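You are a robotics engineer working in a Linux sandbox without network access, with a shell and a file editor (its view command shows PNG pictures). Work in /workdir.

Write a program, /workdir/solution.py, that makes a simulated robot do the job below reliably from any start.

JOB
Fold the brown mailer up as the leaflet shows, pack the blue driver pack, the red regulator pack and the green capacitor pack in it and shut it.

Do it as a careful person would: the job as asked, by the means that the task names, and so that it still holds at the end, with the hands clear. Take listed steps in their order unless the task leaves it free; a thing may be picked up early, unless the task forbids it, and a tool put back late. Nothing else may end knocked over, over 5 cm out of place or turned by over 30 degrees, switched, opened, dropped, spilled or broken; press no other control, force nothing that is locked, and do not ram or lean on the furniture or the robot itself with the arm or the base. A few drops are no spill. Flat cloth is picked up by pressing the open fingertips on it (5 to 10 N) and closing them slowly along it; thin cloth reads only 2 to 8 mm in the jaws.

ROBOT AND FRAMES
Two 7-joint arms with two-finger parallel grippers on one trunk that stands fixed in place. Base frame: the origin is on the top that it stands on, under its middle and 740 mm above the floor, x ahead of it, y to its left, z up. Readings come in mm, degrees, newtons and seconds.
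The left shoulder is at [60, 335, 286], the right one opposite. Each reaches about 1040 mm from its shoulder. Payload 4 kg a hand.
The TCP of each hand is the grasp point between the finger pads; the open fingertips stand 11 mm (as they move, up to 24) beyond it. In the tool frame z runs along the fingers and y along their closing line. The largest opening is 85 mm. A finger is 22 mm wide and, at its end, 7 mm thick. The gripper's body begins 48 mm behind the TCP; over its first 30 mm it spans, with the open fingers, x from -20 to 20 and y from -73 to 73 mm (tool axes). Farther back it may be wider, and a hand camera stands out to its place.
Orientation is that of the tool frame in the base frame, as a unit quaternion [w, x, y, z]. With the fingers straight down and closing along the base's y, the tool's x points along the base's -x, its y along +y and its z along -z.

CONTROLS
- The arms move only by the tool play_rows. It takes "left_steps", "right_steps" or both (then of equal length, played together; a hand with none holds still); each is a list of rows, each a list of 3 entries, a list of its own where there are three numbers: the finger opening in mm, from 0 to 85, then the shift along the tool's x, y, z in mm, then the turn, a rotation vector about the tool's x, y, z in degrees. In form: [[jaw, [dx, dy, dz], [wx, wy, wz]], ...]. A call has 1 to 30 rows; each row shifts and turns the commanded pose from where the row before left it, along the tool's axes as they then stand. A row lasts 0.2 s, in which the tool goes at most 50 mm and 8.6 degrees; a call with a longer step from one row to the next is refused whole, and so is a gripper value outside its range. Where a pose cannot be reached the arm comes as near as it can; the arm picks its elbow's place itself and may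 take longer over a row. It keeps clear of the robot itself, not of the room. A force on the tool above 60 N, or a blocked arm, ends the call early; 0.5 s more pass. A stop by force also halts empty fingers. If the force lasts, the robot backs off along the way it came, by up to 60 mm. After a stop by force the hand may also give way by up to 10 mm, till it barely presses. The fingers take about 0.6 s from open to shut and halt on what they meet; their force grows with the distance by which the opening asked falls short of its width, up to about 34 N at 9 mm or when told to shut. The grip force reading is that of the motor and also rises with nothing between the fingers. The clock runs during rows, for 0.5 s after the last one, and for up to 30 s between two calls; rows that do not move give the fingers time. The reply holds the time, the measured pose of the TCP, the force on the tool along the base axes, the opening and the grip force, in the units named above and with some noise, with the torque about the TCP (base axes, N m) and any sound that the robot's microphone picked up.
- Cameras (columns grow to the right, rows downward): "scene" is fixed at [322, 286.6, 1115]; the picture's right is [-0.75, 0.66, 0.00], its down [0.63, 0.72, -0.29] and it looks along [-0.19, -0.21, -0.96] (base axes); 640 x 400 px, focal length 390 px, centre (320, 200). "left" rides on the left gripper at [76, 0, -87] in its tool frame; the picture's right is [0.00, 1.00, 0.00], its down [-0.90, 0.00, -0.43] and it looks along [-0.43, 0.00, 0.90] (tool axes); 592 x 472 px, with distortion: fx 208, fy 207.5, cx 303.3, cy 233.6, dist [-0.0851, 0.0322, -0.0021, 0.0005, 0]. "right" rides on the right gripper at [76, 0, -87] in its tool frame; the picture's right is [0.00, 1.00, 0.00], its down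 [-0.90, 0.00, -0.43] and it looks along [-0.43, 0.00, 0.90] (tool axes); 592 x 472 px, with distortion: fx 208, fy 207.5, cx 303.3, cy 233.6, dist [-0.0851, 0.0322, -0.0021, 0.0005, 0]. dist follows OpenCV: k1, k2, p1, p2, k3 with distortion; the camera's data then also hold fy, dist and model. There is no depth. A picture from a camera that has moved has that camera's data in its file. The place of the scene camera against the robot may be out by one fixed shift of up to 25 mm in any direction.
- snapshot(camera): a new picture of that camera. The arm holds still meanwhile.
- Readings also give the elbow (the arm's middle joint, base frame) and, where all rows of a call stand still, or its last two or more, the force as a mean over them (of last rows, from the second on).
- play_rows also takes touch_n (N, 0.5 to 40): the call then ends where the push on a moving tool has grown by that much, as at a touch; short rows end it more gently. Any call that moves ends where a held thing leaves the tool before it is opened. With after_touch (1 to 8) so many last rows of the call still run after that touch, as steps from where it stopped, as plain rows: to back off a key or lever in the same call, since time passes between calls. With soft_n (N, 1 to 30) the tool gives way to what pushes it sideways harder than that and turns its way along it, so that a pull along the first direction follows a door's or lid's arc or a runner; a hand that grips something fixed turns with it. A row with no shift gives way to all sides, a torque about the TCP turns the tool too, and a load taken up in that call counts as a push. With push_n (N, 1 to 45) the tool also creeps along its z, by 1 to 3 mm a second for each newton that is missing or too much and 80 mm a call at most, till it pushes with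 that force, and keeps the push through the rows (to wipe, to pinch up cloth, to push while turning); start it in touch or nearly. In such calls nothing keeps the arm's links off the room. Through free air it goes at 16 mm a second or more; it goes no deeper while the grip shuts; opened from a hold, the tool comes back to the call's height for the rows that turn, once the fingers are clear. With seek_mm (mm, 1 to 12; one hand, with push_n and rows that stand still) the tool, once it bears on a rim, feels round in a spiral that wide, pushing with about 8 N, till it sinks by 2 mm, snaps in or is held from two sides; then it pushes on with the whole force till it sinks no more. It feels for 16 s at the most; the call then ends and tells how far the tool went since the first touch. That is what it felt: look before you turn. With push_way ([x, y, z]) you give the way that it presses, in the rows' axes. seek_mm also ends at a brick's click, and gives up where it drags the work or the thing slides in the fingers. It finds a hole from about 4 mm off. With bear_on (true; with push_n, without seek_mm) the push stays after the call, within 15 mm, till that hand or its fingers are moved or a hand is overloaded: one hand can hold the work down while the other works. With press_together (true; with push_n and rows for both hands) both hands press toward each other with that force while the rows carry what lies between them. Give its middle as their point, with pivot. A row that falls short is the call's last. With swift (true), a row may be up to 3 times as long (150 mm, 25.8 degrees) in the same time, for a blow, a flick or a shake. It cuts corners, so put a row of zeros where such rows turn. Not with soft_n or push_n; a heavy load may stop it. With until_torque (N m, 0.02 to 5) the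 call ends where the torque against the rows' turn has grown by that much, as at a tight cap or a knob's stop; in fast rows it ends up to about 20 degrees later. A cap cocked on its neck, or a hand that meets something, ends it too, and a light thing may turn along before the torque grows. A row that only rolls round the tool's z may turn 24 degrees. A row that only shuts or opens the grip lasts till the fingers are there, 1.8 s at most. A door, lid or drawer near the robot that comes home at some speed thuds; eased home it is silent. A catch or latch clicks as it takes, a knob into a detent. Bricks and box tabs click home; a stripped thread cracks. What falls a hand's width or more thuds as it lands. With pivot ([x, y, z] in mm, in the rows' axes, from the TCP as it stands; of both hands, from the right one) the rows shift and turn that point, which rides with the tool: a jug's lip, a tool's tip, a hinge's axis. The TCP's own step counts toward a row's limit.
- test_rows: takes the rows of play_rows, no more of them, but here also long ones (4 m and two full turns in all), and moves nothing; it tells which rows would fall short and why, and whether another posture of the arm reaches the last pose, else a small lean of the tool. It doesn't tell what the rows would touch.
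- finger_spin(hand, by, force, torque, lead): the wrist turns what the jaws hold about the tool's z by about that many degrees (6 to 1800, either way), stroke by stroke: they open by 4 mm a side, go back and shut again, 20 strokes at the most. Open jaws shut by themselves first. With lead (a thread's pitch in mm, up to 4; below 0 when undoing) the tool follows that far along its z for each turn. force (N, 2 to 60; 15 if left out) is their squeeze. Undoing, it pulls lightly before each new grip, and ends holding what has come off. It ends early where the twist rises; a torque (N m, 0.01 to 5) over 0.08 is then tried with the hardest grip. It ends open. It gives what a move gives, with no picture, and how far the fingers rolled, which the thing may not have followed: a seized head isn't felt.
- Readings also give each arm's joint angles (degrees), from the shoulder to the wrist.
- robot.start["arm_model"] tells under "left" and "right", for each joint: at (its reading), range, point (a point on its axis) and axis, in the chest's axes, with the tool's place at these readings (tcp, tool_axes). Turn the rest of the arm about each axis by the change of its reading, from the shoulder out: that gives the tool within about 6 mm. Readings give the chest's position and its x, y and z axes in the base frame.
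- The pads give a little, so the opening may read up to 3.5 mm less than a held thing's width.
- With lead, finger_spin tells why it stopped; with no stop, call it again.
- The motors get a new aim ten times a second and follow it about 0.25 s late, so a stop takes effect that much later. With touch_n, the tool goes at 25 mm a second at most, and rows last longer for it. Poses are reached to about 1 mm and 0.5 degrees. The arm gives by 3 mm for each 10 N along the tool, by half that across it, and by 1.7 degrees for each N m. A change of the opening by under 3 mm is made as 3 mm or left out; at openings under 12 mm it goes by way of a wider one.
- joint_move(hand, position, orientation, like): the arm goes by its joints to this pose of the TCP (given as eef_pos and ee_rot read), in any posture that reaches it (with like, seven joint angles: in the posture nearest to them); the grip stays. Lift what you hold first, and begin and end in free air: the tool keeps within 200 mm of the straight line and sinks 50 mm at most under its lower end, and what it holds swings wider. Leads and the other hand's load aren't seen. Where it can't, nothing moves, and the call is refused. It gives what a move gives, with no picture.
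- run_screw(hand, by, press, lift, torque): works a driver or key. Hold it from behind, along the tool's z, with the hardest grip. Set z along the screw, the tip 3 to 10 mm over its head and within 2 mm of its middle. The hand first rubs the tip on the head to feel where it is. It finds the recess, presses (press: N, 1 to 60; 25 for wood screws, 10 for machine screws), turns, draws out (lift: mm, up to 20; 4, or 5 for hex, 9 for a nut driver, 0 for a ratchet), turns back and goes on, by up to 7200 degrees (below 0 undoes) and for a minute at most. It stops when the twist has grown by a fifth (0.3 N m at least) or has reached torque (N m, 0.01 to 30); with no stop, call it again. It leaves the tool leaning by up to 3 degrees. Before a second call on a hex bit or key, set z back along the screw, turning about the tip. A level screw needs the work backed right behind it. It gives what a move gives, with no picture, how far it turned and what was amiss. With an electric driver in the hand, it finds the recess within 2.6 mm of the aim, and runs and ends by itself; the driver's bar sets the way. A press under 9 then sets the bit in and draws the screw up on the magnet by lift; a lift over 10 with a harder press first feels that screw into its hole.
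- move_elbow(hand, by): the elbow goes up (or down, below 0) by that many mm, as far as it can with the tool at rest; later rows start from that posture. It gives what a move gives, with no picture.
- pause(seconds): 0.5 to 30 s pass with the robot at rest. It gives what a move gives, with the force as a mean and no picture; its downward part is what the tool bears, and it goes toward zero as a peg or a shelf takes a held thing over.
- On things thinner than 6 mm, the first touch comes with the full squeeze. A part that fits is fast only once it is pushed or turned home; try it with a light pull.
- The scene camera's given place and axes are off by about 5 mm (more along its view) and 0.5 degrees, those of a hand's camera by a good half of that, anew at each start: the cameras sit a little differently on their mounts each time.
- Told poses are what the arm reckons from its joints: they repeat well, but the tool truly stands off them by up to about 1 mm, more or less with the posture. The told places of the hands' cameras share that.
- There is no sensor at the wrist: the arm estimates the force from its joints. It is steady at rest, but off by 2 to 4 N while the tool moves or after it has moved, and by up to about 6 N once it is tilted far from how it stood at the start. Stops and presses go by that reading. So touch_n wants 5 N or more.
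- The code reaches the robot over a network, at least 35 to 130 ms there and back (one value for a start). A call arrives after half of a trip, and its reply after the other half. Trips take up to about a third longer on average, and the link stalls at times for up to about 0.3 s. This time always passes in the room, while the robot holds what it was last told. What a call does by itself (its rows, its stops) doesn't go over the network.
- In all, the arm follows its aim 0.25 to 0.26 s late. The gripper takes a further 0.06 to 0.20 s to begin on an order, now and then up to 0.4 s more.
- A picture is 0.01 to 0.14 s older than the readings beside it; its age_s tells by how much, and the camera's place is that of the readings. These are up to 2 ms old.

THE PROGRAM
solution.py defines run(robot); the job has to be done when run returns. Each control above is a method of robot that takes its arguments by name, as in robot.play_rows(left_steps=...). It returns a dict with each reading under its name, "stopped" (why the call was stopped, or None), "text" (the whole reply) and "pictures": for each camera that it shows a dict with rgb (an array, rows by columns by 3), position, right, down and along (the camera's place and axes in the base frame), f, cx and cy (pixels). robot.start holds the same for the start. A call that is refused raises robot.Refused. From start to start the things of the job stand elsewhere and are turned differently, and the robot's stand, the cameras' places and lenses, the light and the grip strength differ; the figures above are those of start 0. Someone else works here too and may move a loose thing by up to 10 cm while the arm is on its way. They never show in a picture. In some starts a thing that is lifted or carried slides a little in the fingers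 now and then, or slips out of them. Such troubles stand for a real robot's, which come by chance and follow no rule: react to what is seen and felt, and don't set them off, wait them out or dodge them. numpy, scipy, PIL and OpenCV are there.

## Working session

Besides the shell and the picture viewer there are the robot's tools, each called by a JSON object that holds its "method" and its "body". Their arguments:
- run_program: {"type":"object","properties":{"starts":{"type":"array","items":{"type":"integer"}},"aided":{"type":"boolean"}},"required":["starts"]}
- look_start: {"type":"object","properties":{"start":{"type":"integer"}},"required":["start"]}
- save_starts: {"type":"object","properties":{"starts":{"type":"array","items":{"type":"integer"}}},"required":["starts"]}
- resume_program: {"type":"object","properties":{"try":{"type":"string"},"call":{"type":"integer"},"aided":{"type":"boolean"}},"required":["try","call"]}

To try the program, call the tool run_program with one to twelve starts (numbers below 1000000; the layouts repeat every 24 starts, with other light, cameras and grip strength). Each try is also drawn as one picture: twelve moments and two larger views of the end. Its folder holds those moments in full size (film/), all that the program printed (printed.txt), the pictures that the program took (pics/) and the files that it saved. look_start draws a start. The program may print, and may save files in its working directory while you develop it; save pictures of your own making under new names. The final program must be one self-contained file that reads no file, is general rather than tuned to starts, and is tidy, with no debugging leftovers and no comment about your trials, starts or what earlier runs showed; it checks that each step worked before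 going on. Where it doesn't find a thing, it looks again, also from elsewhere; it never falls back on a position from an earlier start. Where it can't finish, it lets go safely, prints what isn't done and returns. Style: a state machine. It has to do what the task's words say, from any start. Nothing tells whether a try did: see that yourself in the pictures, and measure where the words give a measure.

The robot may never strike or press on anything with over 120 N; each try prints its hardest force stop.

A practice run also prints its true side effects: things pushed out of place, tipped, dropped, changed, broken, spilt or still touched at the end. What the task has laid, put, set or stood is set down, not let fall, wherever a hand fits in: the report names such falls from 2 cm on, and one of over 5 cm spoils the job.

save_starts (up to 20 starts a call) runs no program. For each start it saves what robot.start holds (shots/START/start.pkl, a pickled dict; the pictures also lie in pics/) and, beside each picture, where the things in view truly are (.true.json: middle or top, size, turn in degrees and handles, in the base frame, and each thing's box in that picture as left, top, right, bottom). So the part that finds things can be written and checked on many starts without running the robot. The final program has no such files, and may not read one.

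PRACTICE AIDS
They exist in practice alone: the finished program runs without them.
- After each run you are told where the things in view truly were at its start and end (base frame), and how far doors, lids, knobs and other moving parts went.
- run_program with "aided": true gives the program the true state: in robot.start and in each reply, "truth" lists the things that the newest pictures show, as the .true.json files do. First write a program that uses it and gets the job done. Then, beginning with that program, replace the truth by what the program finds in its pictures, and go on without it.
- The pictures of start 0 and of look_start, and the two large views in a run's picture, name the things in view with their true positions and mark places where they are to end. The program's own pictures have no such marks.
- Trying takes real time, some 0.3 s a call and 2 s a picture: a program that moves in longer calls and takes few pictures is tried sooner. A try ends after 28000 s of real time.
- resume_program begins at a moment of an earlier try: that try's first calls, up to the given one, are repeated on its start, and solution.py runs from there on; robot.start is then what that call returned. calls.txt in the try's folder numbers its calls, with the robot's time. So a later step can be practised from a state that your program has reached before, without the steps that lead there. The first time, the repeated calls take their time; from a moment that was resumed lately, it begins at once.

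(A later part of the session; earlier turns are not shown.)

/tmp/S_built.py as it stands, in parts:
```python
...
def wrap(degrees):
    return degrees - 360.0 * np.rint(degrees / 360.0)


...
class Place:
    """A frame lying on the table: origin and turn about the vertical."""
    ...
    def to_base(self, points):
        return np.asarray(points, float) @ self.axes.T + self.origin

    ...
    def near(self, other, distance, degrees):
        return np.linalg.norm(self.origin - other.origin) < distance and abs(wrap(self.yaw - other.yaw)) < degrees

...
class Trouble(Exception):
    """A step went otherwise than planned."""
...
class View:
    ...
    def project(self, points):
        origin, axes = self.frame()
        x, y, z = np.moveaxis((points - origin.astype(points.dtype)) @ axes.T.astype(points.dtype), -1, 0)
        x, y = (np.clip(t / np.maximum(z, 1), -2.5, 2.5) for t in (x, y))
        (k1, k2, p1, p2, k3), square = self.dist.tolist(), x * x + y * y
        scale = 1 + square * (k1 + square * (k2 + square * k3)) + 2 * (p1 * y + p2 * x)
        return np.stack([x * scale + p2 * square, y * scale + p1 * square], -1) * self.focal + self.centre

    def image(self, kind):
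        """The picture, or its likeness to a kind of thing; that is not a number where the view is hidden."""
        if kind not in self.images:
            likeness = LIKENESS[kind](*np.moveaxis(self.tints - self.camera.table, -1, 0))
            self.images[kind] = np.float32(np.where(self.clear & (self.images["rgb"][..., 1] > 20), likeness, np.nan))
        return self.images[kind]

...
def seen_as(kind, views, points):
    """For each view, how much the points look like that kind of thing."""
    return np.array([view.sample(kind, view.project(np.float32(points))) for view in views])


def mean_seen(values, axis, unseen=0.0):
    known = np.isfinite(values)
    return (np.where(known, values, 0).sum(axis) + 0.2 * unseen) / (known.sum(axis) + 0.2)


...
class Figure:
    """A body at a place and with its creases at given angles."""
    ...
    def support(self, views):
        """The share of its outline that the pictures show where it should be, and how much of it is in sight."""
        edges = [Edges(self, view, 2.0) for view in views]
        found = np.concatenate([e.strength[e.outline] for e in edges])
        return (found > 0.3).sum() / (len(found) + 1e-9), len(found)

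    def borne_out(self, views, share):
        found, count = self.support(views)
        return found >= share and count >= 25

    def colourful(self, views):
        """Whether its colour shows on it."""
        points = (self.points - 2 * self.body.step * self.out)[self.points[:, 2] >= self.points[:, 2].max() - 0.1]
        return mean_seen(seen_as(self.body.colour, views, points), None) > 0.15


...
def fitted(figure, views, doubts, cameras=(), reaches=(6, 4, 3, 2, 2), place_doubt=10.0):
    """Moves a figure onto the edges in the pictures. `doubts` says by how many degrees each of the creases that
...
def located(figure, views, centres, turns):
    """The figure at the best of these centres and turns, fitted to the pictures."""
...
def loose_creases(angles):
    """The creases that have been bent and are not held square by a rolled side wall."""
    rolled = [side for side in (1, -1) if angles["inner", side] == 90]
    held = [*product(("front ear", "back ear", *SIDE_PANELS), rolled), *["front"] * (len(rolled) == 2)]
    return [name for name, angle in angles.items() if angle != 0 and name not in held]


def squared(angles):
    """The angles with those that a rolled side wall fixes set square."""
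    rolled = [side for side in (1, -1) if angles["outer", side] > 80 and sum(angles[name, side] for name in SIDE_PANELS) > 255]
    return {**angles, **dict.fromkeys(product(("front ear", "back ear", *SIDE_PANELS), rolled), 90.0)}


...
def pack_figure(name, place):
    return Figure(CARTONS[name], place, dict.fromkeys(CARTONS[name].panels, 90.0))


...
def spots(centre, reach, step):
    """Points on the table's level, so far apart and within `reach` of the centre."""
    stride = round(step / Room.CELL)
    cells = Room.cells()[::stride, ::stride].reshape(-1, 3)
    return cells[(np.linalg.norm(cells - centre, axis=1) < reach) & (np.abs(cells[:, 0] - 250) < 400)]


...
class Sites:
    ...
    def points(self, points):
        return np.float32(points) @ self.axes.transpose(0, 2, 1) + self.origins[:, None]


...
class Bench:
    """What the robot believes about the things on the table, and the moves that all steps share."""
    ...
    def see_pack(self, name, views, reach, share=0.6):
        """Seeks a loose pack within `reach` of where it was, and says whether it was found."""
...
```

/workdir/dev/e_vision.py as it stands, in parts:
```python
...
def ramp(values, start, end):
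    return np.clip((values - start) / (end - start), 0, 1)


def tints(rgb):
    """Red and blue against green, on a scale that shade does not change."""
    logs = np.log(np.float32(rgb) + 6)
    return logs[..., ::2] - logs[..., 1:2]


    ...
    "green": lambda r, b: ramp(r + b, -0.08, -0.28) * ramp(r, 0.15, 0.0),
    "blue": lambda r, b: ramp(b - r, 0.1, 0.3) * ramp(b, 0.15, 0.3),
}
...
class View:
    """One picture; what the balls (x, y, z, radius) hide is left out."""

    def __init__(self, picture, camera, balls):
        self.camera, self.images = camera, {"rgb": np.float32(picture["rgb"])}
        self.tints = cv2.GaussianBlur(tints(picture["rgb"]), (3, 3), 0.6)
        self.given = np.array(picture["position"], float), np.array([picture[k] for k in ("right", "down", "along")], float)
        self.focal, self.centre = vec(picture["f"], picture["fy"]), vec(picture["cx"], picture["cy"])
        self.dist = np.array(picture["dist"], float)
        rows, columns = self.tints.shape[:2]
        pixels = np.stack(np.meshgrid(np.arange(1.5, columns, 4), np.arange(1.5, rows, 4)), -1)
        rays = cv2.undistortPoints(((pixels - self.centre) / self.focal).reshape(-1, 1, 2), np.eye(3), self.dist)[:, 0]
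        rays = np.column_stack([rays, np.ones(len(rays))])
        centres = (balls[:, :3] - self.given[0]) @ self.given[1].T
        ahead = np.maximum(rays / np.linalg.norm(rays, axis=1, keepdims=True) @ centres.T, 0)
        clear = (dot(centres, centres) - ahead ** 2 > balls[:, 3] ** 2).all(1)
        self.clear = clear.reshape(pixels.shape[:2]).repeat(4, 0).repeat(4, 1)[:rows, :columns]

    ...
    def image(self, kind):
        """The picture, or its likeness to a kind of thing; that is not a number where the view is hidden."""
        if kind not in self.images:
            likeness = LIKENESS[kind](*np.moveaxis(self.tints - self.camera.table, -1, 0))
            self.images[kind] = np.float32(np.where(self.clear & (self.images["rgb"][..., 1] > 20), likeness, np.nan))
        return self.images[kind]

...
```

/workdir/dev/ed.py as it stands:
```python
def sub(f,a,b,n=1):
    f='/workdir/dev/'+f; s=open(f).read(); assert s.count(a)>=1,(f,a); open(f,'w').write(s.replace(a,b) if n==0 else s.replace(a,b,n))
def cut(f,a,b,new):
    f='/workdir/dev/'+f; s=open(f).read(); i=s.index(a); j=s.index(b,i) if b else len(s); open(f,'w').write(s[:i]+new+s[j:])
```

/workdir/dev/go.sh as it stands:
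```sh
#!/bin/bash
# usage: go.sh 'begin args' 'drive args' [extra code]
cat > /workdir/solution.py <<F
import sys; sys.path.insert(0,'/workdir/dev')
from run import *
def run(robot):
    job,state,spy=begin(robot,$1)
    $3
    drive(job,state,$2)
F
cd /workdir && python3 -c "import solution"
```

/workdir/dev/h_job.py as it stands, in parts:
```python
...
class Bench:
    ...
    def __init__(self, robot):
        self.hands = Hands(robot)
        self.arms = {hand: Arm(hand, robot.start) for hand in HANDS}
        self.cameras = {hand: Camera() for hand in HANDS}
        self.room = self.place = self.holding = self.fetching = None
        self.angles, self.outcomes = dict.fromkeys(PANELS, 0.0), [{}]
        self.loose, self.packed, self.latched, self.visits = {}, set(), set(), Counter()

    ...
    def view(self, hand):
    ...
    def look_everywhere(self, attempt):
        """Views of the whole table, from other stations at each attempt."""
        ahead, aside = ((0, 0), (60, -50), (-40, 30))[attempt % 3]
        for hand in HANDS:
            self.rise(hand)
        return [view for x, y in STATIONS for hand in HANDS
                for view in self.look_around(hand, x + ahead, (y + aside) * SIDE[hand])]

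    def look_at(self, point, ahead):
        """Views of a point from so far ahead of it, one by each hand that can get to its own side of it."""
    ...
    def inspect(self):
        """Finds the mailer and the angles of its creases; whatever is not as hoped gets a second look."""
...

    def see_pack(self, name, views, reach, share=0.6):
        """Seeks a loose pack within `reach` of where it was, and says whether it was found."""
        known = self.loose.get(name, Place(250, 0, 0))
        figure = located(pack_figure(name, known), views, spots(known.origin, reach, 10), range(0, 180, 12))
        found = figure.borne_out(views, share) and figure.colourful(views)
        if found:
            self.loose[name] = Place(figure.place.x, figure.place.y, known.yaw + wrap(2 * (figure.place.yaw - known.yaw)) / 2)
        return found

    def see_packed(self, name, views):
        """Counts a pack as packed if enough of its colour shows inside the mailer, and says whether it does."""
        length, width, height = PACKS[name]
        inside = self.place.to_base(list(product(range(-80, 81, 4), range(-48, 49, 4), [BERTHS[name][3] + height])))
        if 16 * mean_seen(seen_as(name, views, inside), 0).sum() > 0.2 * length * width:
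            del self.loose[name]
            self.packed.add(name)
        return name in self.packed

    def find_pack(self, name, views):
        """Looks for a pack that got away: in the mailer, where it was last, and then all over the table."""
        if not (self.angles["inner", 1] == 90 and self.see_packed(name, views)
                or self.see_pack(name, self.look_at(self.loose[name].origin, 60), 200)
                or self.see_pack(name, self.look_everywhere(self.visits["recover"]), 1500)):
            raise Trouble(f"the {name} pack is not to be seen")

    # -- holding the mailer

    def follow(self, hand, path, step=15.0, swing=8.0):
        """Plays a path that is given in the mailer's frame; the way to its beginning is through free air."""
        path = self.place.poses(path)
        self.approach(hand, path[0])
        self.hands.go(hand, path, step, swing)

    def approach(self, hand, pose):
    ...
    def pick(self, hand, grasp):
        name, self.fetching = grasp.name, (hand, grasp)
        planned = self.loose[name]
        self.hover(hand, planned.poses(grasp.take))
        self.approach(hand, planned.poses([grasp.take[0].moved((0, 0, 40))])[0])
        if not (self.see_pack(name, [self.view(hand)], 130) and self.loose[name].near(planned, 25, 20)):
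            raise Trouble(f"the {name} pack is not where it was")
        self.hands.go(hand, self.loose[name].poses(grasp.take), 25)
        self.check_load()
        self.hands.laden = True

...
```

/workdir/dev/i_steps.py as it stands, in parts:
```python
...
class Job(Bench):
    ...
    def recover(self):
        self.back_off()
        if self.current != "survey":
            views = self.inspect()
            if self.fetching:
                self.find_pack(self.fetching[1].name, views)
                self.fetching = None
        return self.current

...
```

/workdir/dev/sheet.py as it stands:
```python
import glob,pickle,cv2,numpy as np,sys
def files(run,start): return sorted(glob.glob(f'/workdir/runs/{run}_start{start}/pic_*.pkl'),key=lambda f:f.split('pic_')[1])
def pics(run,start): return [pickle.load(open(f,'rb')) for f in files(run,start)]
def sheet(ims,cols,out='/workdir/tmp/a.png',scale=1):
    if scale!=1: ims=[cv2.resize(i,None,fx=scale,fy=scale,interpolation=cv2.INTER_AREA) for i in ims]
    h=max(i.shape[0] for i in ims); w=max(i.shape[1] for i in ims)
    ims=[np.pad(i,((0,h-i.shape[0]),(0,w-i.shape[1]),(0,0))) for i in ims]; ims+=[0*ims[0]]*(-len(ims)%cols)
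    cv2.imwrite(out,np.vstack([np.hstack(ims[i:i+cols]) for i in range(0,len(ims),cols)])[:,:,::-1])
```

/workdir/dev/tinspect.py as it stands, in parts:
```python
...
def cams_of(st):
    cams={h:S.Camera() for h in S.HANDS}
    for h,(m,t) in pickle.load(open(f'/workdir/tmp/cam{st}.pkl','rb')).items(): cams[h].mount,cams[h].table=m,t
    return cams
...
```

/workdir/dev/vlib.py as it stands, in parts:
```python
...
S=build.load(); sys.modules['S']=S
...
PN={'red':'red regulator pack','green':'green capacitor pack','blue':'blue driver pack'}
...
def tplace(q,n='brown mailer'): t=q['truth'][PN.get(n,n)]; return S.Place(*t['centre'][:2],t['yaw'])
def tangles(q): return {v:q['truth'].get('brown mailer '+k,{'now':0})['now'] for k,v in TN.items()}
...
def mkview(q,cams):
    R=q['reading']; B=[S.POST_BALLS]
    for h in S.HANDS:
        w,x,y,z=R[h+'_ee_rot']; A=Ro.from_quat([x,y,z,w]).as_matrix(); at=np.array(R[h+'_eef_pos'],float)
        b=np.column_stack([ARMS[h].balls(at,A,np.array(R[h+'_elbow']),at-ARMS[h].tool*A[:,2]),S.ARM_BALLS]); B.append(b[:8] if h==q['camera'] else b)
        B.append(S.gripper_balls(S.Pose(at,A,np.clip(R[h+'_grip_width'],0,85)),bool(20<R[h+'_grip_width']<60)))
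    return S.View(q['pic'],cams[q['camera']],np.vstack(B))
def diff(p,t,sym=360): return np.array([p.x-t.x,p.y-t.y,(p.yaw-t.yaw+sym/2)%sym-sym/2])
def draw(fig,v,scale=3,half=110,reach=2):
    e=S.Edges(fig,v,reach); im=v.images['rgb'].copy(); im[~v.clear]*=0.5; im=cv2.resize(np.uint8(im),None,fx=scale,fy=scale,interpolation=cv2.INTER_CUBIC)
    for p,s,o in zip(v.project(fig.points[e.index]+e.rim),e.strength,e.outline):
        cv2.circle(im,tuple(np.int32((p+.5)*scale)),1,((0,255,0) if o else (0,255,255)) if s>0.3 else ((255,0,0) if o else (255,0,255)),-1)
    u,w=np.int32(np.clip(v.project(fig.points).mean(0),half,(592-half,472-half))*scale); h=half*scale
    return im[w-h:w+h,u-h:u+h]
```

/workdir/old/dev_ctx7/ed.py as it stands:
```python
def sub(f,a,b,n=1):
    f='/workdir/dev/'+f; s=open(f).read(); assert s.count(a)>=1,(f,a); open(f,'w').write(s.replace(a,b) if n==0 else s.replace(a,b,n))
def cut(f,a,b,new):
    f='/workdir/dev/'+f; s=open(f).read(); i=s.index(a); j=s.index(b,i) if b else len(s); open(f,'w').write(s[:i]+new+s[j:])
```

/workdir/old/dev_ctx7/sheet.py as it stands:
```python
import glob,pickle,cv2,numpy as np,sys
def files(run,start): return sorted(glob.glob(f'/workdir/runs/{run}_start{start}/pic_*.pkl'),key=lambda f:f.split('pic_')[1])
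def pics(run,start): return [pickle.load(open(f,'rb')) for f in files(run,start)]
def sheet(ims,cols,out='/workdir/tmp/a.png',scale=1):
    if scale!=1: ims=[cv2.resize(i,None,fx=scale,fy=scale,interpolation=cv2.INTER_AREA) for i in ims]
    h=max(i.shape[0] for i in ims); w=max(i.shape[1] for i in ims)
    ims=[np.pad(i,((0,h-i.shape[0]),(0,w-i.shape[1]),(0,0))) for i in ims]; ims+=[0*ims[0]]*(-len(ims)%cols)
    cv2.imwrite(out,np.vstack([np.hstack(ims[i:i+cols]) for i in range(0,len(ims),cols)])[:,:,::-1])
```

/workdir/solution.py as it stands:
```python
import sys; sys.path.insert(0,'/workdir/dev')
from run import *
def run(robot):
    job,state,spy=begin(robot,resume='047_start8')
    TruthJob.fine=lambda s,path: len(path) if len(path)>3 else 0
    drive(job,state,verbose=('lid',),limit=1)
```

```bash
cd /workdir; cat > dev/tsingle.py <<'E'
from vlib import *
from tinspect import cams_of
rng=np.random.default_rng(0)
def one(job):
    run,st=job; P=pics(run,st); cams=cams_of(st); out=[]
    b=S.Bench.__new__(S.Bench)
    for i,q in enumerate(P):
        if q['tag']=='see':
            v=mkview(q,cams); T=tplace(q); ang={k:(0.0 if abs(a)<1.6 else a+rng.normal()*1.2) for k,a in {**q['belief'][1],'back':tangles(q)['back']}.items()}; ang=S.squared(ang)
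            r=[]
            for d in ((rng.normal()*2,rng.normal()*2,rng.normal()*.7),(40,-30,0)):
                f=S.fitted(S.Figure(S.MAILER,S.Place(T.x+d[0],T.y+d[1],T.yaw+d[2]),ang),[v],dict.fromkeys(S.loose_creases(ang),2.0),place_doubt=4.0); r.append((diff(f.place,T),f.support([v])))
            if np.hypot(*r[0][0][:2])>2 or abs(r[0][0][2])>1.2 or r[0][1][0]<0.8 or r[0][1][1]<80 or r[1][1][0]>0.45: out.append('%s %d see t%.0f g%.0f %s sup%.2f/%d  moved: %.2f/%d'%(run,st,q['t'],q['reading'][q['camera']+'_grip_width'],r[0][0],*r[0][1],*r[1][1]))
            else: out.append('.')
        if q['tag'][0]=='pack':
            n=q['tag'][1]; v=mkview(q,cams); T=tplace(q,n); b.loose={n:S.Place(T.x+40,T.y-50,T.yaw)}; t=time.time(); ok=b.see_pack(n,[v],130); f=S.pack_figure(n,b.loose[n])
            pts=(f.points-8*f.out)[f.points[:,2]>=f.points[:,2].max()-.1]
            out.append('%s %d pack %s %s %s sup%.2f/%d col%.2f t%.1f'%(run,st,n,ok,diff(b.loose[n],T,180),*f.support([v]),S.mean_seen(S.seen_as(n,[v],pts),None),time.time()-t))
        if q['tag']==('inspect',()) and P[i-1]['tag']==q['tag']:
            V=[mkview(p,cams) for p in P[i-1:i+1]]; T=tplace(q); s=''
            for n in PN:
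                L,W,H=S.PACKS[n]; ins=T.to_base(list(S.product(range(-80,81,4),range(-48,49,4),[S.BERTHS[n][3]+H]))); s+=' %s %.2f'%(n,16*S.mean_seen(S.seen_as(n,V,ins),0).sum()/L/W)
            out.append('%s %d inbox'%(run,st)+s)
    return out
from multiprocessing import Pool
for o in Pool(2).map(one,[('044',s) for s in(0,1,2,4,8,16,21,22)]+[('046',8),('047',8),('048',8)],1):
    print(o.count('.'),'ok'); print(*[l for l in o if l!='.'],sep='\n')
E
dev/py dev/tsingle.py | grep -v '^$'
```

```text
9 ok
044 0 pack green False [ 40. -50.   0.] sup0.05/66 col0.12 t0.1
044 0 see t138 g85 [0.8 2.1 0.1] sup0.94/212  moved: 0.11/235
044 0 see t195 g85 [1.5 2.2 0.5] sup0.94/211  moved: 0.12/235
044 0 pack blue True [-1.6 -1.1 -2.4] sup0.79/76 col0.69 t0.1
0 ok
0 ok
044 2 pack green True [ 2.4 -1.  -0.5] sup1.00/51 col0.67 t0.1
4 ok
044 4 pack red True [-1.3  1.4  3.5] sup0.69/54 col0.57 t0.1
22 ok
044 8 pack blue True [-0.6 -0.8 -0. ] sup0.99/70 col0.77 t0.1
044 8 see t513 g85 [-2.3  0.5  0.5] sup0.98/221  moved: 0.12/171
044 8 pack red True [-0.1 -1.6 -0.8] sup0.67/48 col0.62 t0.1
044 8 see t631 g46 [-0.4 -0.5 -0.6] sup0.81/47  moved: 0.33/55
044 8 inbox red 0.62 green 0.00 blue 0.00
044 8 pack green True [0.1 2.3 0.6] sup0.83/48 col0.33 t0.1
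044 8 see t674 g35 [ 1.3 -0.2 -0. ] sup0.91/57  moved: 0.23/52
044 8 inbox red 0.49 green 0.07 blue 0.00
044 8 pack blue True [-0.2  3.8 -1.1] sup0.69/61 col0.59 t0.1
044 8 see t731 g39 [-1.7 -0.5  0. ] sup0.67/24  moved: 0.08/37
044 8 inbox red 0.31 green 0.00 blue 0.36
044 8 see t755 g85 [ 1.6 -1.4  0.2] sup0.96/184  moved: 0.17/144
044 8 see t865 g85 [ 1.  -1.9 -0.5] sup0.99/158  moved: 0.02/115
044 8 see t910 g85 [ 0.3 -2.6 -0.5] sup0.99/176  moved: 0.10/133
11 ok
044 16 pack red True [ 0.8 -1.5  0.5] sup0.72/58 col0.42 t0.1
044 16 pack green False [ 40. -50.   0.] sup0.00/39 col0.06 t0.1
044 16 see t258 g85 [-0.6  0.9 -0.3] sup0.91/255  moved: 0.50/214
044 16 pack red True [ 0.  -1.8 -4. ] sup0.86/50 col0.40 t0.1
2 ok
7 ok
044 22 pack green True [-1.7  2.9 -0.4] sup0.61/51 col0.67 t0.1
044 22 pack blue False [ 40. -50.   0.] sup0.00/82 col0.00 t0.1
044 22 see t355 g85 [0.  0.  0.6] sup0.96/252  moved: 0.45/199
044 22 see t382 g85 [-1.6 -1.3  0.3] sup0.96/226  moved: 0.56/169
044 22 see t396 g85 [-1.7 -1.1 -0.1] sup0.95/130  moved: 0.30/159
4 ok
046 8 see t514 g85 [-2.2  1.  -0.2] sup0.98/224  moved: 0.14/170
046 8 pack red True [ 1.1 -1.5  1.7] sup0.71/58 col0.50 t0.1
12 ok
047 8 pack red True [ 2.4 -0.4 -2.7] sup0.76/58 col0.51 t0.1
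047 8 see t643 g46 [1.4 1.4 0.2] sup0.98/53  moved: 0.30/33
047 8 inbox red 0.56 green 0.00 blue 0.00
047 8 pack green True [-0.9  1.5 -2.4] sup0.86/43 col0.17 t0.1
047 8 see t683 g35 [ 0.2 -0.   0. ] sup0.96/51  moved: 0.26/47
047 8 inbox red 0.59 green 0.06 blue 0.00
047 8 pack blue True [-0.3  0.9  1.7] sup0.77/66 col0.30 t0.1
047 8 see t728 g39 [ 1.  -0.2 -0.7] sup0.96/48  moved: 0.22/51
047 8 inbox red 0.32 green 0.00 blue 0.34
3 ok
```

```bash
cd /workdir; cat > tmp/t.py <<'E'
from vlib import *
from tinspect import cams_of
ims=[]
def like(v,kinds,c,half,scale):
    im=np.dstack([np.nan_to_num(v.image(k),nan=0.25) for k in kinds])*255
    u,w=np.int32(np.clip(c,half,(592-half,472-half))); return cv2.resize(np.uint8(im[w-half:w+half,u-half:u+half]),None,fx=scale,fy=scale,interpolation=cv2.INTER_NEAREST)
for run,st,ns in(('044',0,['green']),('044',16,['green']),('044',22,['blue','green']),('044',4,['red'])):
    for q in pics(run,st):
        if q['tag'][0]=='pack' and q['tag'][1] in ns:
            n=q['tag'][1]; v=mkview(q,cams_of(st)); f=S.pack_figure(n,tplace(q,n)); print(st,n,q['t'],PN[n] in q['fresh'],f.place,f.support([v]))
            ims+=[draw(f,v,2,65),like(v,('pack',n,'table'),v.project(f.points).mean(0),65,2)]
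P=pics('044',8); I=[q for q in P if q['tag']==('inspect',())]
for q in I[2:5]:
    v=mkview(q,cams_of(8)); f=S.Figure(S.MAILER,tplace(q),tangles(q)); ims+=[draw(f,v,2,65),like(v,('red','green','blue'),v.project(f.points).mean(0),65,2)]
sheet(ims,4,scale=1.1)
E
dev/py tmp/t.py
```

```text
0 green 49.9 True (15.0, -207.0, -74.0 deg) (np.float64(0.6382978723268448), 47)
16 green 90.0 True (7.0, -230.0, 42.0 deg) (np.float64(0.4047619047522676), 42)
22 green 52.9 True (14.0, -456.0, -120.0 deg) (np.float64(0.2745098039161861), 51)
22 blue 79.0 True (212.0, -385.0, -114.0 deg) (np.float64(0.6052631578867729), 76)
4 red 179.2 True (228.0, 41.0, 120.0 deg) (np.float64(0.7407407407270233), 54)
```

View /workdir/tmp/a.png

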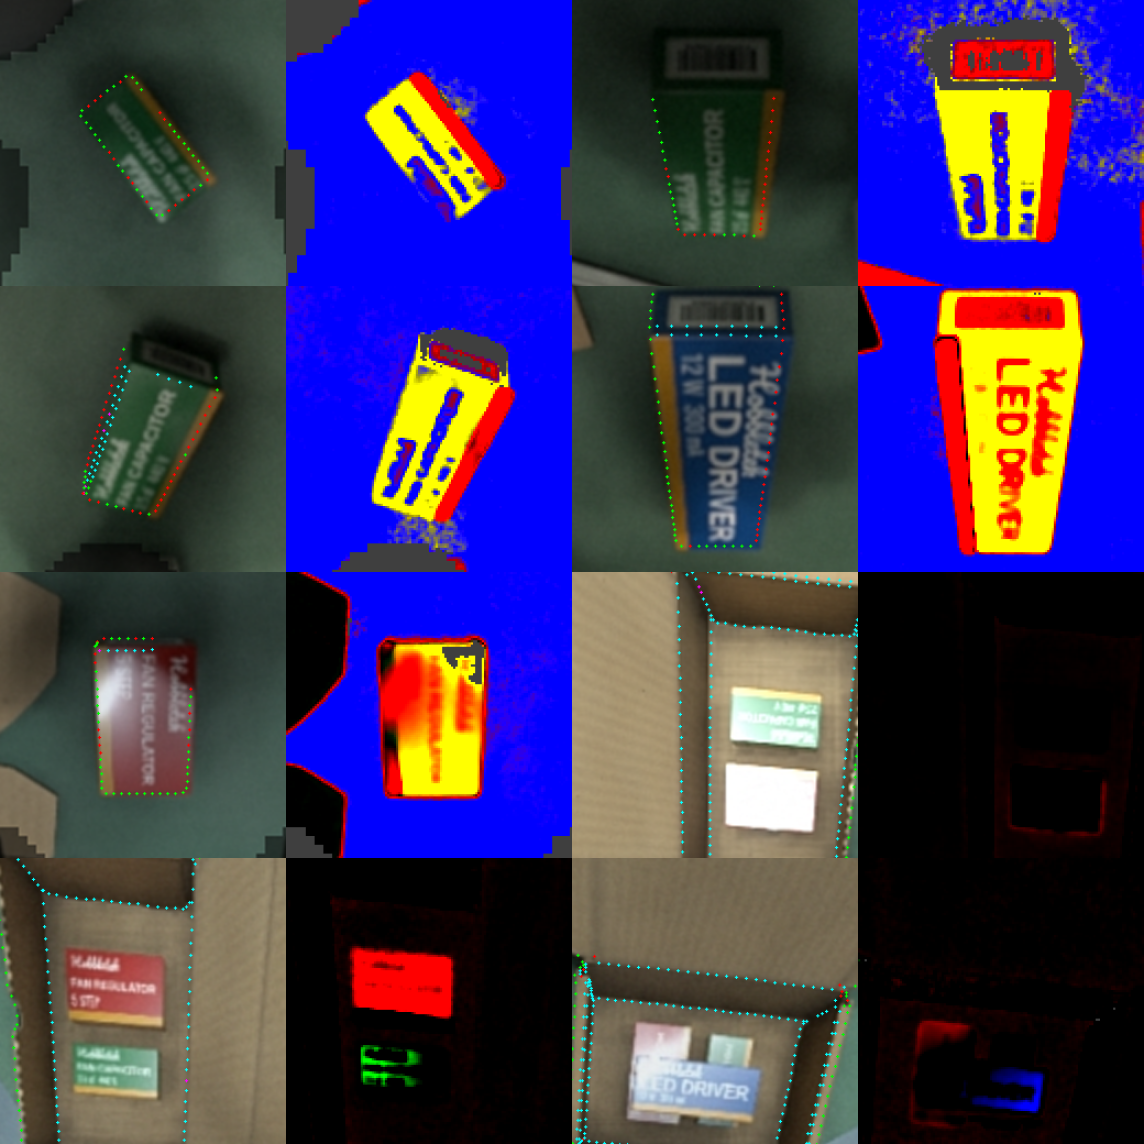

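```bash
cd /workdir; python3 - <<'E'
import sys; sys.path.insert(0,'dev')
from ed import *
cut('e_vision.py','''    """One picture; what the balls''','''        self.dist =''','''    """One picture, halved if it is taken from close by; what the balls (x, y, z, radius) hide is left out."""

    def __init__(self, picture, camera, balls):
        scale = 0.5 if picture["position"][2] < 290 else 1.0
        rgb = cv2.resize(np.float32(picture["rgb"]), None, fx=scale, fy=scale, interpolation=cv2.INTER_AREA)
        self.camera, self.images, self.dimmest = camera, {"rgb": rgb}, 20 * scale
        self.tints = cv2.GaussianBlur(tints(rgb), (3, 3), 0.6)
        self.given = np.array(picture["position"], float), np.array([picture[k] for k in ("right", "down", "along")], float)
        self.focal, self.centre = scale * vec(picture["f"], picture["fy"]), scale * (vec(picture["cx"], picture["cy"]) + 0.5) - 0.5
''')
sub('e_vision.py','[..., 1] > 20)','[..., 1] > self.dimmest)')
sub('e_vision.py','''    "blue": lambda''','''    "pale green": lambda r, b: ramp(r, 0.2, 0.08) * ramp(r + b, 0.25, 0.1),
    "blue": lambda''')
sub('h_job.py','''        if 16 * mean_seen(seen_as(name, views, inside), 0).sum() > 0.2 * length * width:''','''        colour = "pale green" if name == "green" else name
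        if 16 * np.nansum(seen_as(colour, views, inside), 1).max() > 0.2 * length * width:''')
sub('tsingle.py',"16*S.mean_seen(S.seen_as(n,V,ins),0).sum()/L/W","16*np.nansum(S.seen_as('pale green' if n=='green' else n,V,ins),1).max()/L/W")
E
dev/py dev/tsingle.py | grep 'pack\|inbox\|g[34]'
```

```text
044 0 pack green True [-1.8  0.9  3.2] sup0.94/50 col0.60 t0.1
044 0 pack blue True [-1.  -2.1 -0.2] sup1.00/85 col0.73 t0.1
044 2 pack green True [ 3.7  0.9 -0.3] sup0.98/66 col0.69 t0.1
044 4 pack red True [-2.1  0.7 -0.3] sup0.97/65 col0.58 t0.1
044 8 pack blue True [ 0.1 -1.4 -0.1] sup0.96/83 col0.80 t0.1
044 8 pack red True [ 0.2 -0.7  1.1] sup0.95/63 col0.56 t0.1
044 8 see t631 g46 [-0.2 -0.6  0.1] sup0.89/91  moved: 0.46/50
044 8 inbox red 0.94 green 0.00 blue 0.00
044 8 pack green True [0.2 1.9 2.7] sup0.96/50 col0.34 t0.1
044 8 see t674 g35 [ 1.4 -0.3 -0. ] sup0.93/55  moved: 0.28/54
044 8 inbox red 0.95 green 0.75 blue 0.00
044 8 pack blue True [-1.1  2.4 -1.2] sup1.00/64 col0.60 t0.1
044 8 see t731 g39 [-1.   0.7  0.2] sup1.00/26  moved: 0.08/39
044 8 inbox red 0.46 green 0.25 blue 0.66
044 16 pack red True [ 1.8 -0.8 -0.2] sup0.98/55 col0.40 t0.1
044 16 pack green True [2.5 0.1 1.6] sup0.86/51 col0.60 t0.1
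044 16 pack red True [ 1.4 -1.5  0.3] sup0.97/58 col0.44 t0.1
044 22 pack green True [-6.3  1.7 10.4] sup0.89/74 col0.45 t0.1
044 22 pack blue True [ 0.5 -1.5 -0.5] sup1.00/76 col0.66 t0.1
046 8 pack red True [ 1.3 -0.5 -1. ] sup1.00/58 col0.52 t0.1
047 8 pack red True [ 2.  -0.7 -2.2] sup0.97/58 col0.52 t0.1
047 8 see t643 g46 [1.7 1.1 0.2] sup1.00/52  moved: 0.30/33
047 8 inbox red 0.94 green 0.00 blue 0.00
047 8 pack green True [-1.5  0.9 -1.9] sup0.96/50 col0.23 t0.1
047 8 see t683 g35 [0.1 0.  0. ] sup0.98/50  moved: 0.35/49
047 8 inbox red 0.93 green 0.72 blue 0.00
047 8 pack blue True [-1.8  0.9  0.8] sup1.00/66 col0.32 t0.1
047 8 see t728 g39 [ 1.1 -0.3 -0.8] sup1.00/45  moved: 0.26/47
047 8 inbox red 0.51 green 0.18 blue 0.63
```

```bash
cd /workdir; python3 - <<'E'
import sys; sys.path.insert(0,'dev')
from ed import *
cut('h_job.py','    def see_pack(self','    def see_packed','''    def see_pack(self, name, views, reach, share=0.6):
        """Seeks a loose pack where it was and then within `reach` of there, and says whether it was found."""
        known = self.loose.get(name, Place(250, 0, 0))
        figure = fitted(pack_figure(name, known), views, {}, reaches=(4, 3, 2), place_doubt=2.0)
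        if name not in self.loose or not figure.borne_out(views, 0.8):
            figure = located(figure, views, spots(known.origin, reach, 10), range(0, 180, 12))
            if not (figure.borne_out(views, share) and figure.colourful(views)):
                return False
        self.loose[name] = Place(figure.place.x, figure.place.y, known.yaw + wrap(2 * (figure.place.yaw - known.yaw)) / 2)
        return True

''')
cut('h_job.py','    def find_pack(self','    # -- holding','''    def find_pack(self, name):
        """Looks for a pack that got away: where it was last, in the mailer, and then all over the table."""
        if not (self.see_pack(name, self.look_at(self.loose[name].origin, 60), 200)
                or self.latched and self.see_packed(name, self.look_at(self.place.origin, 130))
                or self.see_pack(name, self.look_everywhere(self.visits["recover"]), 1500)):
            raise Trouble(f"the {name} pack is not to be seen")
        self.just_found = name

''')
sub('h_job.py','self.room = self.place = self.holding = self.fetching = None','self.room = self.place = self.holding = self.fetching = self.just_found = None')
sub('h_job.py','''        if not (self.see_pack(name, [self.view(hand)], 130) and self.loose[name].near(planned, 25, 20)):
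''','''        seen, self.just_found = self.see_pack(name, [self.view(hand)], 130) or name == self.just_found, None
        if not (seen and self.loose[name].near(planned, 25, 20)):
''')
sub('i_steps.py','''            views = self.inspect()
            if self.fetching:
                self.find_pack(self.fetching[1].name, views)''','''            self.inspect()
            if self.fetching:
                self.find_pack(self.fetching[1].name)''')
sub('tsingle.py',"b.loose={n:S.Place(T.x+40,T.y-50,T.yaw)}","b.loose={n:S.Place(T.x+1.5,T.y-1.5,T.yaw+1)}")
E
dev/py dev/tsingle.py | grep 'pack'; dev/go.sh "" "until='back_wall'"; cat solution.py
```

```text
044 0 pack green True [-1.1  0.4  1. ] sup0.92/50 col0.59 t0.0
044 0 pack blue True [-0.6 -2.   0.4] sup1.00/85 col0.73 t0.0
044 2 pack green True [3.1 0.2 0.3] sup0.97/66 col0.70 t0.0
044 4 pack red True [-1.3  0.2  0.6] sup0.92/65 col0.57 t0.0
044 8 pack blue True [ 0.1 -1.4  0.1] sup0.95/83 col0.80 t0.0
044 8 pack red True [ 0.5 -1.2  0.1] sup0.98/64 col0.58 t0.0
044 8 pack green True [0.3 0.9 1.5] sup0.96/50 col0.34 t0.0
044 8 pack blue True [-0.5  2.1 -0.1] sup0.97/65 col0.61 t0.0
044 16 pack red True [ 1.8 -0.9  0.7] sup0.98/55 col0.40 t0.0
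044 16 pack green True [ 2.5 -0.2  1. ] sup0.83/52 col0.60 t0.0
044 16 pack red True [ 1.4 -1.6  0.8] sup0.97/58 col0.43 t0.0
044 22 pack green True [-2.   0.9  1. ] sup1.00/77 col0.64 t0.0
044 22 pack blue True [ 0.5 -1.8  0.3] sup1.00/76 col0.66 t0.0
046 8 pack red True [ 1.2 -0.5  0.4] sup1.00/58 col0.52 t0.0
047 8 pack red True [ 1.9 -0.8  0.1] sup1.00/58 col0.52 t0.0
047 8 pack green True [-0.6  0.4  0.6] sup0.92/50 col0.24 t0.0
047 8 pack blue True [-1.1  0.5  0.9] sup0.98/66 col0.32 t0.0
import sys; sys.path.insert(0,'/workdir/dev')
from run import *
def run(robot):
    job,state,spy=begin(robot,)
    
    drive(job,state,until='back_wall')
```

{"method": "run_program", "body": {"starts": [97,98,100,103], "aided": true}}

```text
start 97: the program ran to its end; ended at 300 s after 130 calls; force stops 0; side effects: none; picture: runs/049_start97/film.png
truly, at the start (base frame, mm): brown mailer middle [133.0, -49.0, 2.0], turned -87.0 degrees; blue driver pack middle [270.0, 323.0, 11.0], turned -20.0 degrees; brown mailer inside top [137.0, -49.0, 3.0], turned -87.0 degrees; red regulator pack middle [333.0, -305.0, 11.0], turned -164.0 degrees; green capacitor pack middle [239.0, 219.0, 11.0], turned -104.0 degrees; leaflet middle [475.0, 315.0, 133.0], turned -79.0 degrees; brown mailer right lid wing middle [322.0, -152.0, 2.0], turned to 0.0 degrees (shut 90.0, open 0.0); brown mailer tuck flap middle [404.0, -36.0, 2.0], turned to -0.0 degrees (shut 90.0, open 0.0); brown mailer left lid wing middle [311.0, 72.0, 2.0], turned to 0.0 degrees (shut 90.0, open 0.0); brown mailer lid middle [317.0, -40.0, 2.0], turned to -0.0 degrees (shut 90.0, open 0.0); brown mailer right back ear middle [230.0, -166.0, 2.0], turned to 0.0 degrees (shut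 90.0, open 0.0); brown mailer left back ear middle [218.0, 77.0, 2.0], turned to 0.0 degrees (shut 90.0, open 0.0); brown mailer back wall middle [226.0, -44.0, 2.0], turned to -0.0 degrees (shut 90.0, open 0.0); brown mailer right inner wall middle [143.0, -254.0, 2.0], turned to 0.0 degrees (shut 90.0, open 0.0); brown mailer right wall top middle [141.0, -218.0, 2.0], turned to 0.0 degrees (shut 90.0, open 0.0); brown mailer right outer wall middle [140.0, -181.0, 2.0], turned to -0.0 degrees (shut 90.0, open 0.0)
truly, at the end (base frame, mm): brown mailer middle [309.0, -195.0, 2.0], turned 1.0 degrees; blue driver pack middle [239.0, 480.0, 11.0], turned 60.0 degrees; brown mailer inside top [309.0, -191.0, 3.0], turned 1.0 degrees; red regulator pack middle [-1.0, -570.0, 11.0], turned 60.0 degrees; green capacitor pack middle [239.0, 219.0, 11.0], turned -104.0 degrees; brown mailer front wall middle [311.0, -254.0, 35.0], turned to 90.2 degrees (shut 90.0, open 0.0); brown mailer left front ear middle [192.0, -268.0, 34.0], turned to -26.8 degrees (shut 90.0, open 0.0); brown mailer right back ear middle [428.0, -101.0, 2.0], turned to 0.3 degrees (shut 90.0, open 0.0); brown mailer right lid wing middle [417.0, -8.0, 2.0], turned to 0.1 degrees (shut 90.0, open 0.0); brown mailer back wall middle [307.0, -102.0, 2.0], turned to 0.0 degrees (shut 90.0, open 0.0); brown mailer right front ear middle [429.0, -263.0, 34.0], turned to -26.8 degrees (shut 90.0, open 0.0); brown mailer right outer wall middle [441.0, -192.0, 2.0], turned to 0.0 degrees (shut 90.0, open 0.0); brown mailer right wall top middle [478.0, -191.0, 2.0], turned to -0.0 degrees (shut 90.0, open 0.0); brown mailer lid middle [305.0, -11.0, 2.0], turned to -0.0 degrees (shut 90.0, open 0.0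); brown mailer right inner wall middle [514.0, -190.0, 2.0], turned to 0.0 degrees (shut 90.0, open 0.0); brown mailer left outer wall middle [177.0, -198.0, 2.0], turned to 0.0 degrees (shut 90.0, open 0.0)
truly, parts that move: brown mailer right lid wing turns from 90 (shut) to 0 (open) degrees: 0 at the start, -0.2 to 0.1 on the way, 0.1 at the end; brown mailer tuck flap turns from 90 (shut) to 0 (open) degrees: -0 at the start, -0 to 0.2 on the way, 0.2 at the end; brown mailer left lid wing turns from 90 (shut) to 0 (open) degrees: 0 at the start, 0 to 0.3 on the way, 0.3 at the end; brown mailer lid turns from 90 (shut) to 0 (open) degrees: -0 at the start, -0 to 0.2 on the way, -0 at the end; brown mailer right back ear turns from 90 (shut) to 0 (open) degrees: 0 at the start, 0 to 0.3 on the way, 0.3 at the end; brown mailer left back ear turns from 90 (shut) to 0 (open) degrees: 0 at the start, 0 to 0.1 on the way, 0.1 at the end; brown mailer back wall turns from 90 (shut) to 0 (open) degrees: -0 at the start, -0.1 to -0 on the way, 0 at the end; brown mailer right inner wall turns from 90 (shut) to 0 (open) degrees: 0 at the start, 0 to 0 on the way, 0 at the end
Trouble with the front wall: the mailer is not where it was
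Trouble with the front wall: the mailer is not where it was

start 98: the program ran to its end; ended at 160 s after 85 calls; force stops 0; side effects: none; picture: runs/049_start98/film.png
truly, at the start (base frame, mm): brown mailer middle [151.0, -6.0, 2.0], turned -104.0 degrees; blue driver pack middle [55.0, 206.0, 11.0], turned 1.0 degrees; brown mailer inside top [155.0, -7.0, 3.0], turned -104.0 degrees; red regulator pack middle [179.0, -416.0, 11.0], turned 180.0 degrees; green capacitor pack middle [214.0, 363.0, 11.0], turned 48.0 degrees; leaflet middle [428.0, 330.0, 133.0], turned -85.0 degrees; brown mailer tuck flap middle [414.0, -73.0, 2.0], turned to -0.0 degrees (shut 90.0, open 0.0); brown mailer lid middle [329.0, -52.0, 2.0], turned to -0.0 degrees (shut 90.0, open 0.0); brown mailer left lid wing middle [357.0, 57.0, 2.0], turned to 0.0 degrees (shut 90.0, open 0.0); brown mailer right lid wing middle [302.0, -160.0, 2.0], turned to 0.0 degrees (shut 90.0, open 0.0); brown mailer back wall middle [241.0, -29.0, 2.0], turned to -0.0 degrees (shut 90.0, open 0.0); brown mailer left back ear middle [270.0, 89.0, 2.0], turned to 0.0 degrees (shut 90.0, open 0.0); brown mailer right back ear middle [210.0, -146.0, 2.0], turned to 0.0 degrees (shut 90.0, open 0.0); brown mailer left inner wall middle [202.0, 193.0, 2.0], turned to 0.0 degrees (shut 90.0, open 0.0); brown mailer left wall top middle [193.0, 157.0, 2.0], turned to 0.0 degrees (shut 90.0, open 0.0)
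truly, at the end (base frame, mm): brown mailer middle [151.0, -6.0, 2.0], turned -104.0 degrees; blue driver pack middle [272.0, -270.0, 11.0], turned -60.0 degrees; brown mailer inside top [155.0, -7.0, 3.0], turned -104.0 degrees; red regulator pack middle [179.0, -416.0, 11.0], turned 180.0 degrees; green capacitor pack middle [70.0, 500.0, 11.0], turned 26.0 degrees; brown mailer left inner wall middle [202.0, 193.0, 2.0], turned to 0.0 degrees (shut 90.0, open 0.0); brown mailer left wall top middle [193.0, 157.0, 2.0], turned to 0.0 degrees (shut 90.0, open 0.0); brown mailer right back ear middle [210.0, -146.0, 2.0], turned to 0.0 degrees (shut 90.0, open 0.0); brown mailer left outer wall middle [184.0, 122.0, 2.0], turned to -0.0 degrees (shut 90.0, open 0.0); brown mailer right lid wing middle [302.0, -160.0, 2.0], turned to 0.0 degrees (shut 90.0, open 0.0); brown mailer left front ear middle [93.0, 134.0, 2.0], turned to -0.0 degrees (shut 90.0, open 0.0); brown mailer right wall top middle [110.0, -170.0, 2.0], turned to 0.0 degrees (shut 90.0, open 0.0); brown mailer right outer wall middle [119.0, -134.0, 2.0], turned to -0.0 degrees (shut 90.0, open 0.0); brown mailer left back ear middle [270.0, 89.0, 2.0], turned to 0.0 degrees (shut 90.0, open 0.0); brown mailer right inner wall middle [101.0, -205.0, 2.0], turned to 0.0 degrees (shut 90.0, open 0.0); brown mailer back wall middle [241.0, -29.0, 2.0], turned to -0.0 degrees (shut 90.0, open 0.0)
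truly, parts that move: brown mailer tuck flap turns from 90 (shut) to 0 (open) degrees: -0 at the start, -0 to -0 on the way, -0 at the end; brown mailer lid turns from 90 (shut) to 0 (open) degrees: -0 at the start, -0 to -0 on the way, -0 at the end; brown mailer left lid wing turns from 90 (shut) to 0 (open) degrees: 0 at the start, 0 to 0 on the way, 0 at the end; brown mailer right lid wing turns from 90 (shut) to 0 (open) degrees: 0 at the start, 0 to 0 on the way, 0 at the end; brown mailer back wall turns from 90 (shut) to 0 (open) degrees: -0 at the start, -0 to -0 on the way, -0 at the end; brown mailer left back ear turns from 90 (shut) to 0 (open) degrees: 0 at the start, 0 to 0 on the way, 0 at the end; brown mailer right back ear turns from 90 (shut) to 0 (open) degrees: 0 at the start, 0 to 0 on the way, 0 at the end; brown mailer left inner wall turns from 90 (shut) to 0 (open) degrees: 0 at the start, 0 to 0 on the way, 0 at the end
Trouble with the front wall: no place was found where the arms can do this
Trouble with the front wall: no place was found where the arms can do this
Trouble with the front wall: no place was found where the arms can do this
Trouble with the front wall: no place was found where the arms can do this
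Trouble with the front wall: no place was found where the arms can do this
Trouble with the front wall: no place was found where the arms can do this
Trouble with the front wall: no place was found where the arms can do this

start 100: the program ran to its end; ended at 173 s after 71 calls; force stops 0; side effects: none; picture: runs/049_start100/film.png
truly, at the start (base frame, mm): brown mailer middle [197.0, 367.0, 2.0], turned -100.0 degrees; blue driver pack middle [46.0, 730.0, 11.0], turned -81.0 degrees; brown mailer inside top [200.0, 366.0, 3.0], turned -100.0 degrees; red regulator pack middle [228.0, 41.0, 11.0], turned 120.0 degrees; green capacitor pack middle [306.0, 679.0, 11.0], turned 46.0 degrees; leaflet middle [482.0, -429.0, 133.0], turned -90.0 degrees; brown mailer left lid wing middle [397.0, 445.0, 2.0], turned to 0.0 degrees (shut 90.0, open 0.0); leaflet middle [512.0, 729.0, 133.0], turned -93.0 degrees; brown mailer left back ear middle [308.0, 470.0, 2.0], turned to 0.0 degrees (shut 90.0, open 0.0); brown mailer tuck flap middle [463.0, 319.0, 2.0], turned to -0.0 degrees (shut 90.0, open 0.0); brown mailer lid middle [377.0, 335.0, 2.0], turned to -0.0 degrees (shut 90.0, open 0.0); brown mailer back wall middle [288.0, 351.0, 2.0], turned to -0.0 degrees (shut 90.0, open 0.0); card divider middle [246.0, -200.0, 48.0], turned -90.0 degrees; brown mailer left inner wall middle [232.0, 569.0, 2.0], turned to 0.0 degrees (shut 90.0, open 0.0); brown mailer left wall top middle [226.0, 533.0, 2.0], turned to 0.0 degrees (shut 90.0, open 0.0); brown mailer left outer wall middle [220.0, 497.0, 2.0], turned to -0.0 degrees (shut 90.0, open 0.0)
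truly, at the end (base frame, mm): brown mailer middle [355.0, 261.0, 2.0], turned -160.0 degrees; blue driver pack middle [46.0, 730.0, 11.0], turned -81.0 degrees; brown mailer inside top [356.0, 257.0, 3.0], turned -160.0 degrees; red regulator pack middle [228.0, 41.0, 11.0], turned 120.0 degrees; green capacitor pack middle [306.0, 679.0, 11.0], turned 46.0 degrees; brown mailer front wall middle [335.0, 317.0, 35.0], turned to 90.0 degrees (shut 90.0, open 0.0); brown mailer left lid wing middle [523.0, 127.0, 2.0], turned to 0.1 degrees (shut 90.0, open 0.0); brown mailer left front ear middle [442.0, 368.0, 34.0], turned to -26.2 degrees (shut 90.0, open 0.0); brown mailer lid middle [417.0, 89.0, 2.0], turned to 0.0 degrees (shut 90.0, open 0.0); brown mailer right front ear middle [219.0, 287.0, 34.0], turned to -26.2 degrees (shut 90.0, open 0.0); brown mailer left back ear middle [500.0, 217.0, 2.0], turned to 0.2 degrees (shut 90.0, open 0.0); brown mailer back wall middle [386.0, 174.0, 2.0], turned to 0.0 degrees (shut 90.0, open 0.0); brown mailer tuck flap middle [447.0, 7.0, 2.0], turned to 0.0 degrees (shut 90.0, open 0.0); brown mailer left outer wall middle [479.0, 306.0, 2.0], turned to -0.0 degrees (shut 90.0, open 0.0); brown mailer right lid wing middle [312.0, 50.0, 2.0], turned to 0.1 degrees (shut 90.0, open 0.0); brown mailer left wall top middle [514.0, 319.0, 2.0], turned to -0.0 degrees (shut 90.0, open 0.0)
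truly, parts that move: brown mailer left lid wing turns from 90 (shut) to 0 (open) degrees: 0 at the start, 0 to 0.1 on the way, 0.1 at the end; brown mailer left back ear turns from 90 (shut) to 0 (open) degrees: 0 at the start, 0 to 0.2 on the way, 0.2 at the end; brown mailer tuck flap turns from 90 (shut) to 0 (open) degrees: -0 at the start, -0 to -0 on the way, 0 at the end; brown mailer lid turns from 90 (shut) to 0 (open) degrees: -0 at the start, -0 to -0 on the way, 0 at the end; brown mailer back wall turns from 90 (shut) to 0 (open) degrees: -0 at the start, -0 to -0 on the way, 0 at the end; brown mailer left inner wall turns from 90 (shut) to 0 (open) degrees: 0 at the start, 0 to 0 on the way, 0 at the end; brown mailer left wall top turns from 90 (shut) to 0 (open) degrees: 0 at the start, 0 to 0 on the way, -0 at the end; brown mailer left outer wall turns from 90 (shut) to 0 (open) degrees: -0 at the start, -0 to 0.2 on the way, -0 at the end

start 103: the program ran to its end; ended at 112 s after 57 calls; force stops 0; side effects: none; picture: runs/049_start103/film.png
truly, at the start (base frame, mm): brown mailer middle [212.0, -130.0, 2.0], turned 59.0 degrees; blue driver pack middle [230.0, -384.0, 11.0], turned -45.0 degrees; brown mailer inside top [208.0, -128.0, 3.0], turned 59.0 degrees; red regulator pack middle [166.0, 235.0, 11.0], turned -24.0 degrees; green capacitor pack middle [183.0, -492.0, 11.0], turned -156.0 degrees; brown mailer right front ear middle [352.0, -73.0, 2.0], turned to -0.0 degrees (shut 90.0, open 0.0); brown mailer right inner wall middle [317.0, 46.0, 2.0], turned to 0.0 degrees (shut 90.0, open 0.0); brown mailer right wall top middle [298.0, 15.0, 2.0], turned to 0.0 degrees (shut 90.0, open 0.0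); brown mailer front wall middle [291.0, -177.0, 2.0], turned to 0.0 degrees (shut 90.0, open 0.0); brown mailer right outer wall middle [279.0, -17.0, 2.0], turned to -0.0 degrees (shut 90.0, open 0.0)
truly, at the end (base frame, mm): brown mailer middle [210.0, -129.0, 2.0], turned 60.0 degrees; blue driver pack middle [230.0, -384.0, 11.0], turned -45.0 degrees; brown mailer inside top [206.0, -127.0, 3.0], turned 60.0 degrees; red regulator pack middle [166.0, 235.0, 11.0], turned -24.0 degrees; green capacitor pack middle [183.0, -492.0, 11.0], turned -156.0 degrees; brown mailer left front ear middle [211.0, -268.0, 34.0], turned to -22.9 degrees (shut 90.0, open 0.0); brown mailer right front ear middle [329.0, -61.0, 34.0], turned to -22.9 degrees (shut 90.0, open 0.0); brown mailer right wall top middle [294.0, 17.0, 2.0], turned to -0.0 degrees (shut 90.0, open 0.0); brown mailer front wall middle [261.0, -159.0, 35.0], turned to 89.1 degrees (shut 90.0, open 0.0); brown mailer right outer wall middle [275.0, -15.0, 2.0], turned to 0.0 degrees (shut 90.0, open 0.0); brown mailer left wall top middle [126.0, -276.0, 2.0], turned to -0.1 degrees (shut 90.0, open 0.0); brown mailer left outer wall middle [144.0, -244.0, 2.0], turned to 0.1 degrees (shut 90.0, open 0.0); brown mailer right inner wall middle [312.0, 49.0, 2.0], turned to -0.0 degrees (shut 90.0, open 0.0); brown mailer left inner wall middle [108.0, -307.0, 2.0], turned to -0.0 degrees (shut 90.0, open 0.0); brown mailer right back ear middle [191.0, 21.0, 2.0], turned to 0.0 degrees (shut 90.0, open 0.0); brown mailer left back ear middle [70.0, -189.0, 2.0], turned to 0.0 degrees (shut 90.0, open 0.0)
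truly, parts that move: brown mailer right front ear turns from 90 (shut) to 0 (open) degrees: -0 at the start, -46.2 to -0 on the way, -22.9 at the end; brown mailer right inner wall turns from 90 (shut) to 0 (open) degrees: 0 at the start, 0 to 0 on the way, -0 at the end; brown mailer right wall top turns from 90 (shut) to 0 (open) degrees: 0 at the start, 0 to 0 on the way, -0 at the end; brown mailer front wall turns from 90 (shut) to 0 (open) degrees: 0 at the start, 0 to 151.5 on the way, 89.1 at the end; brown mailer right outer wall turns from 90 (shut) to 0 (open) degrees: -0 at the start, -0 to 0.1 on the way, 0 at the end; brown mailer left front ear turns from 90 (shut) to 0 (open) degrees: -0 at the start, -46.2 to -0 on the way, -22.9 at the end; brown mailer back wall turns from 90 (shut) to 0 (open) degrees: -0 at the start, -0 to 0.1 on the way, 0 at the end; brown mailer left back ear turns from 90 (shut) to 0 (open) degrees: 0 at the start, 0 to 0 on the way, 0 at the end
```

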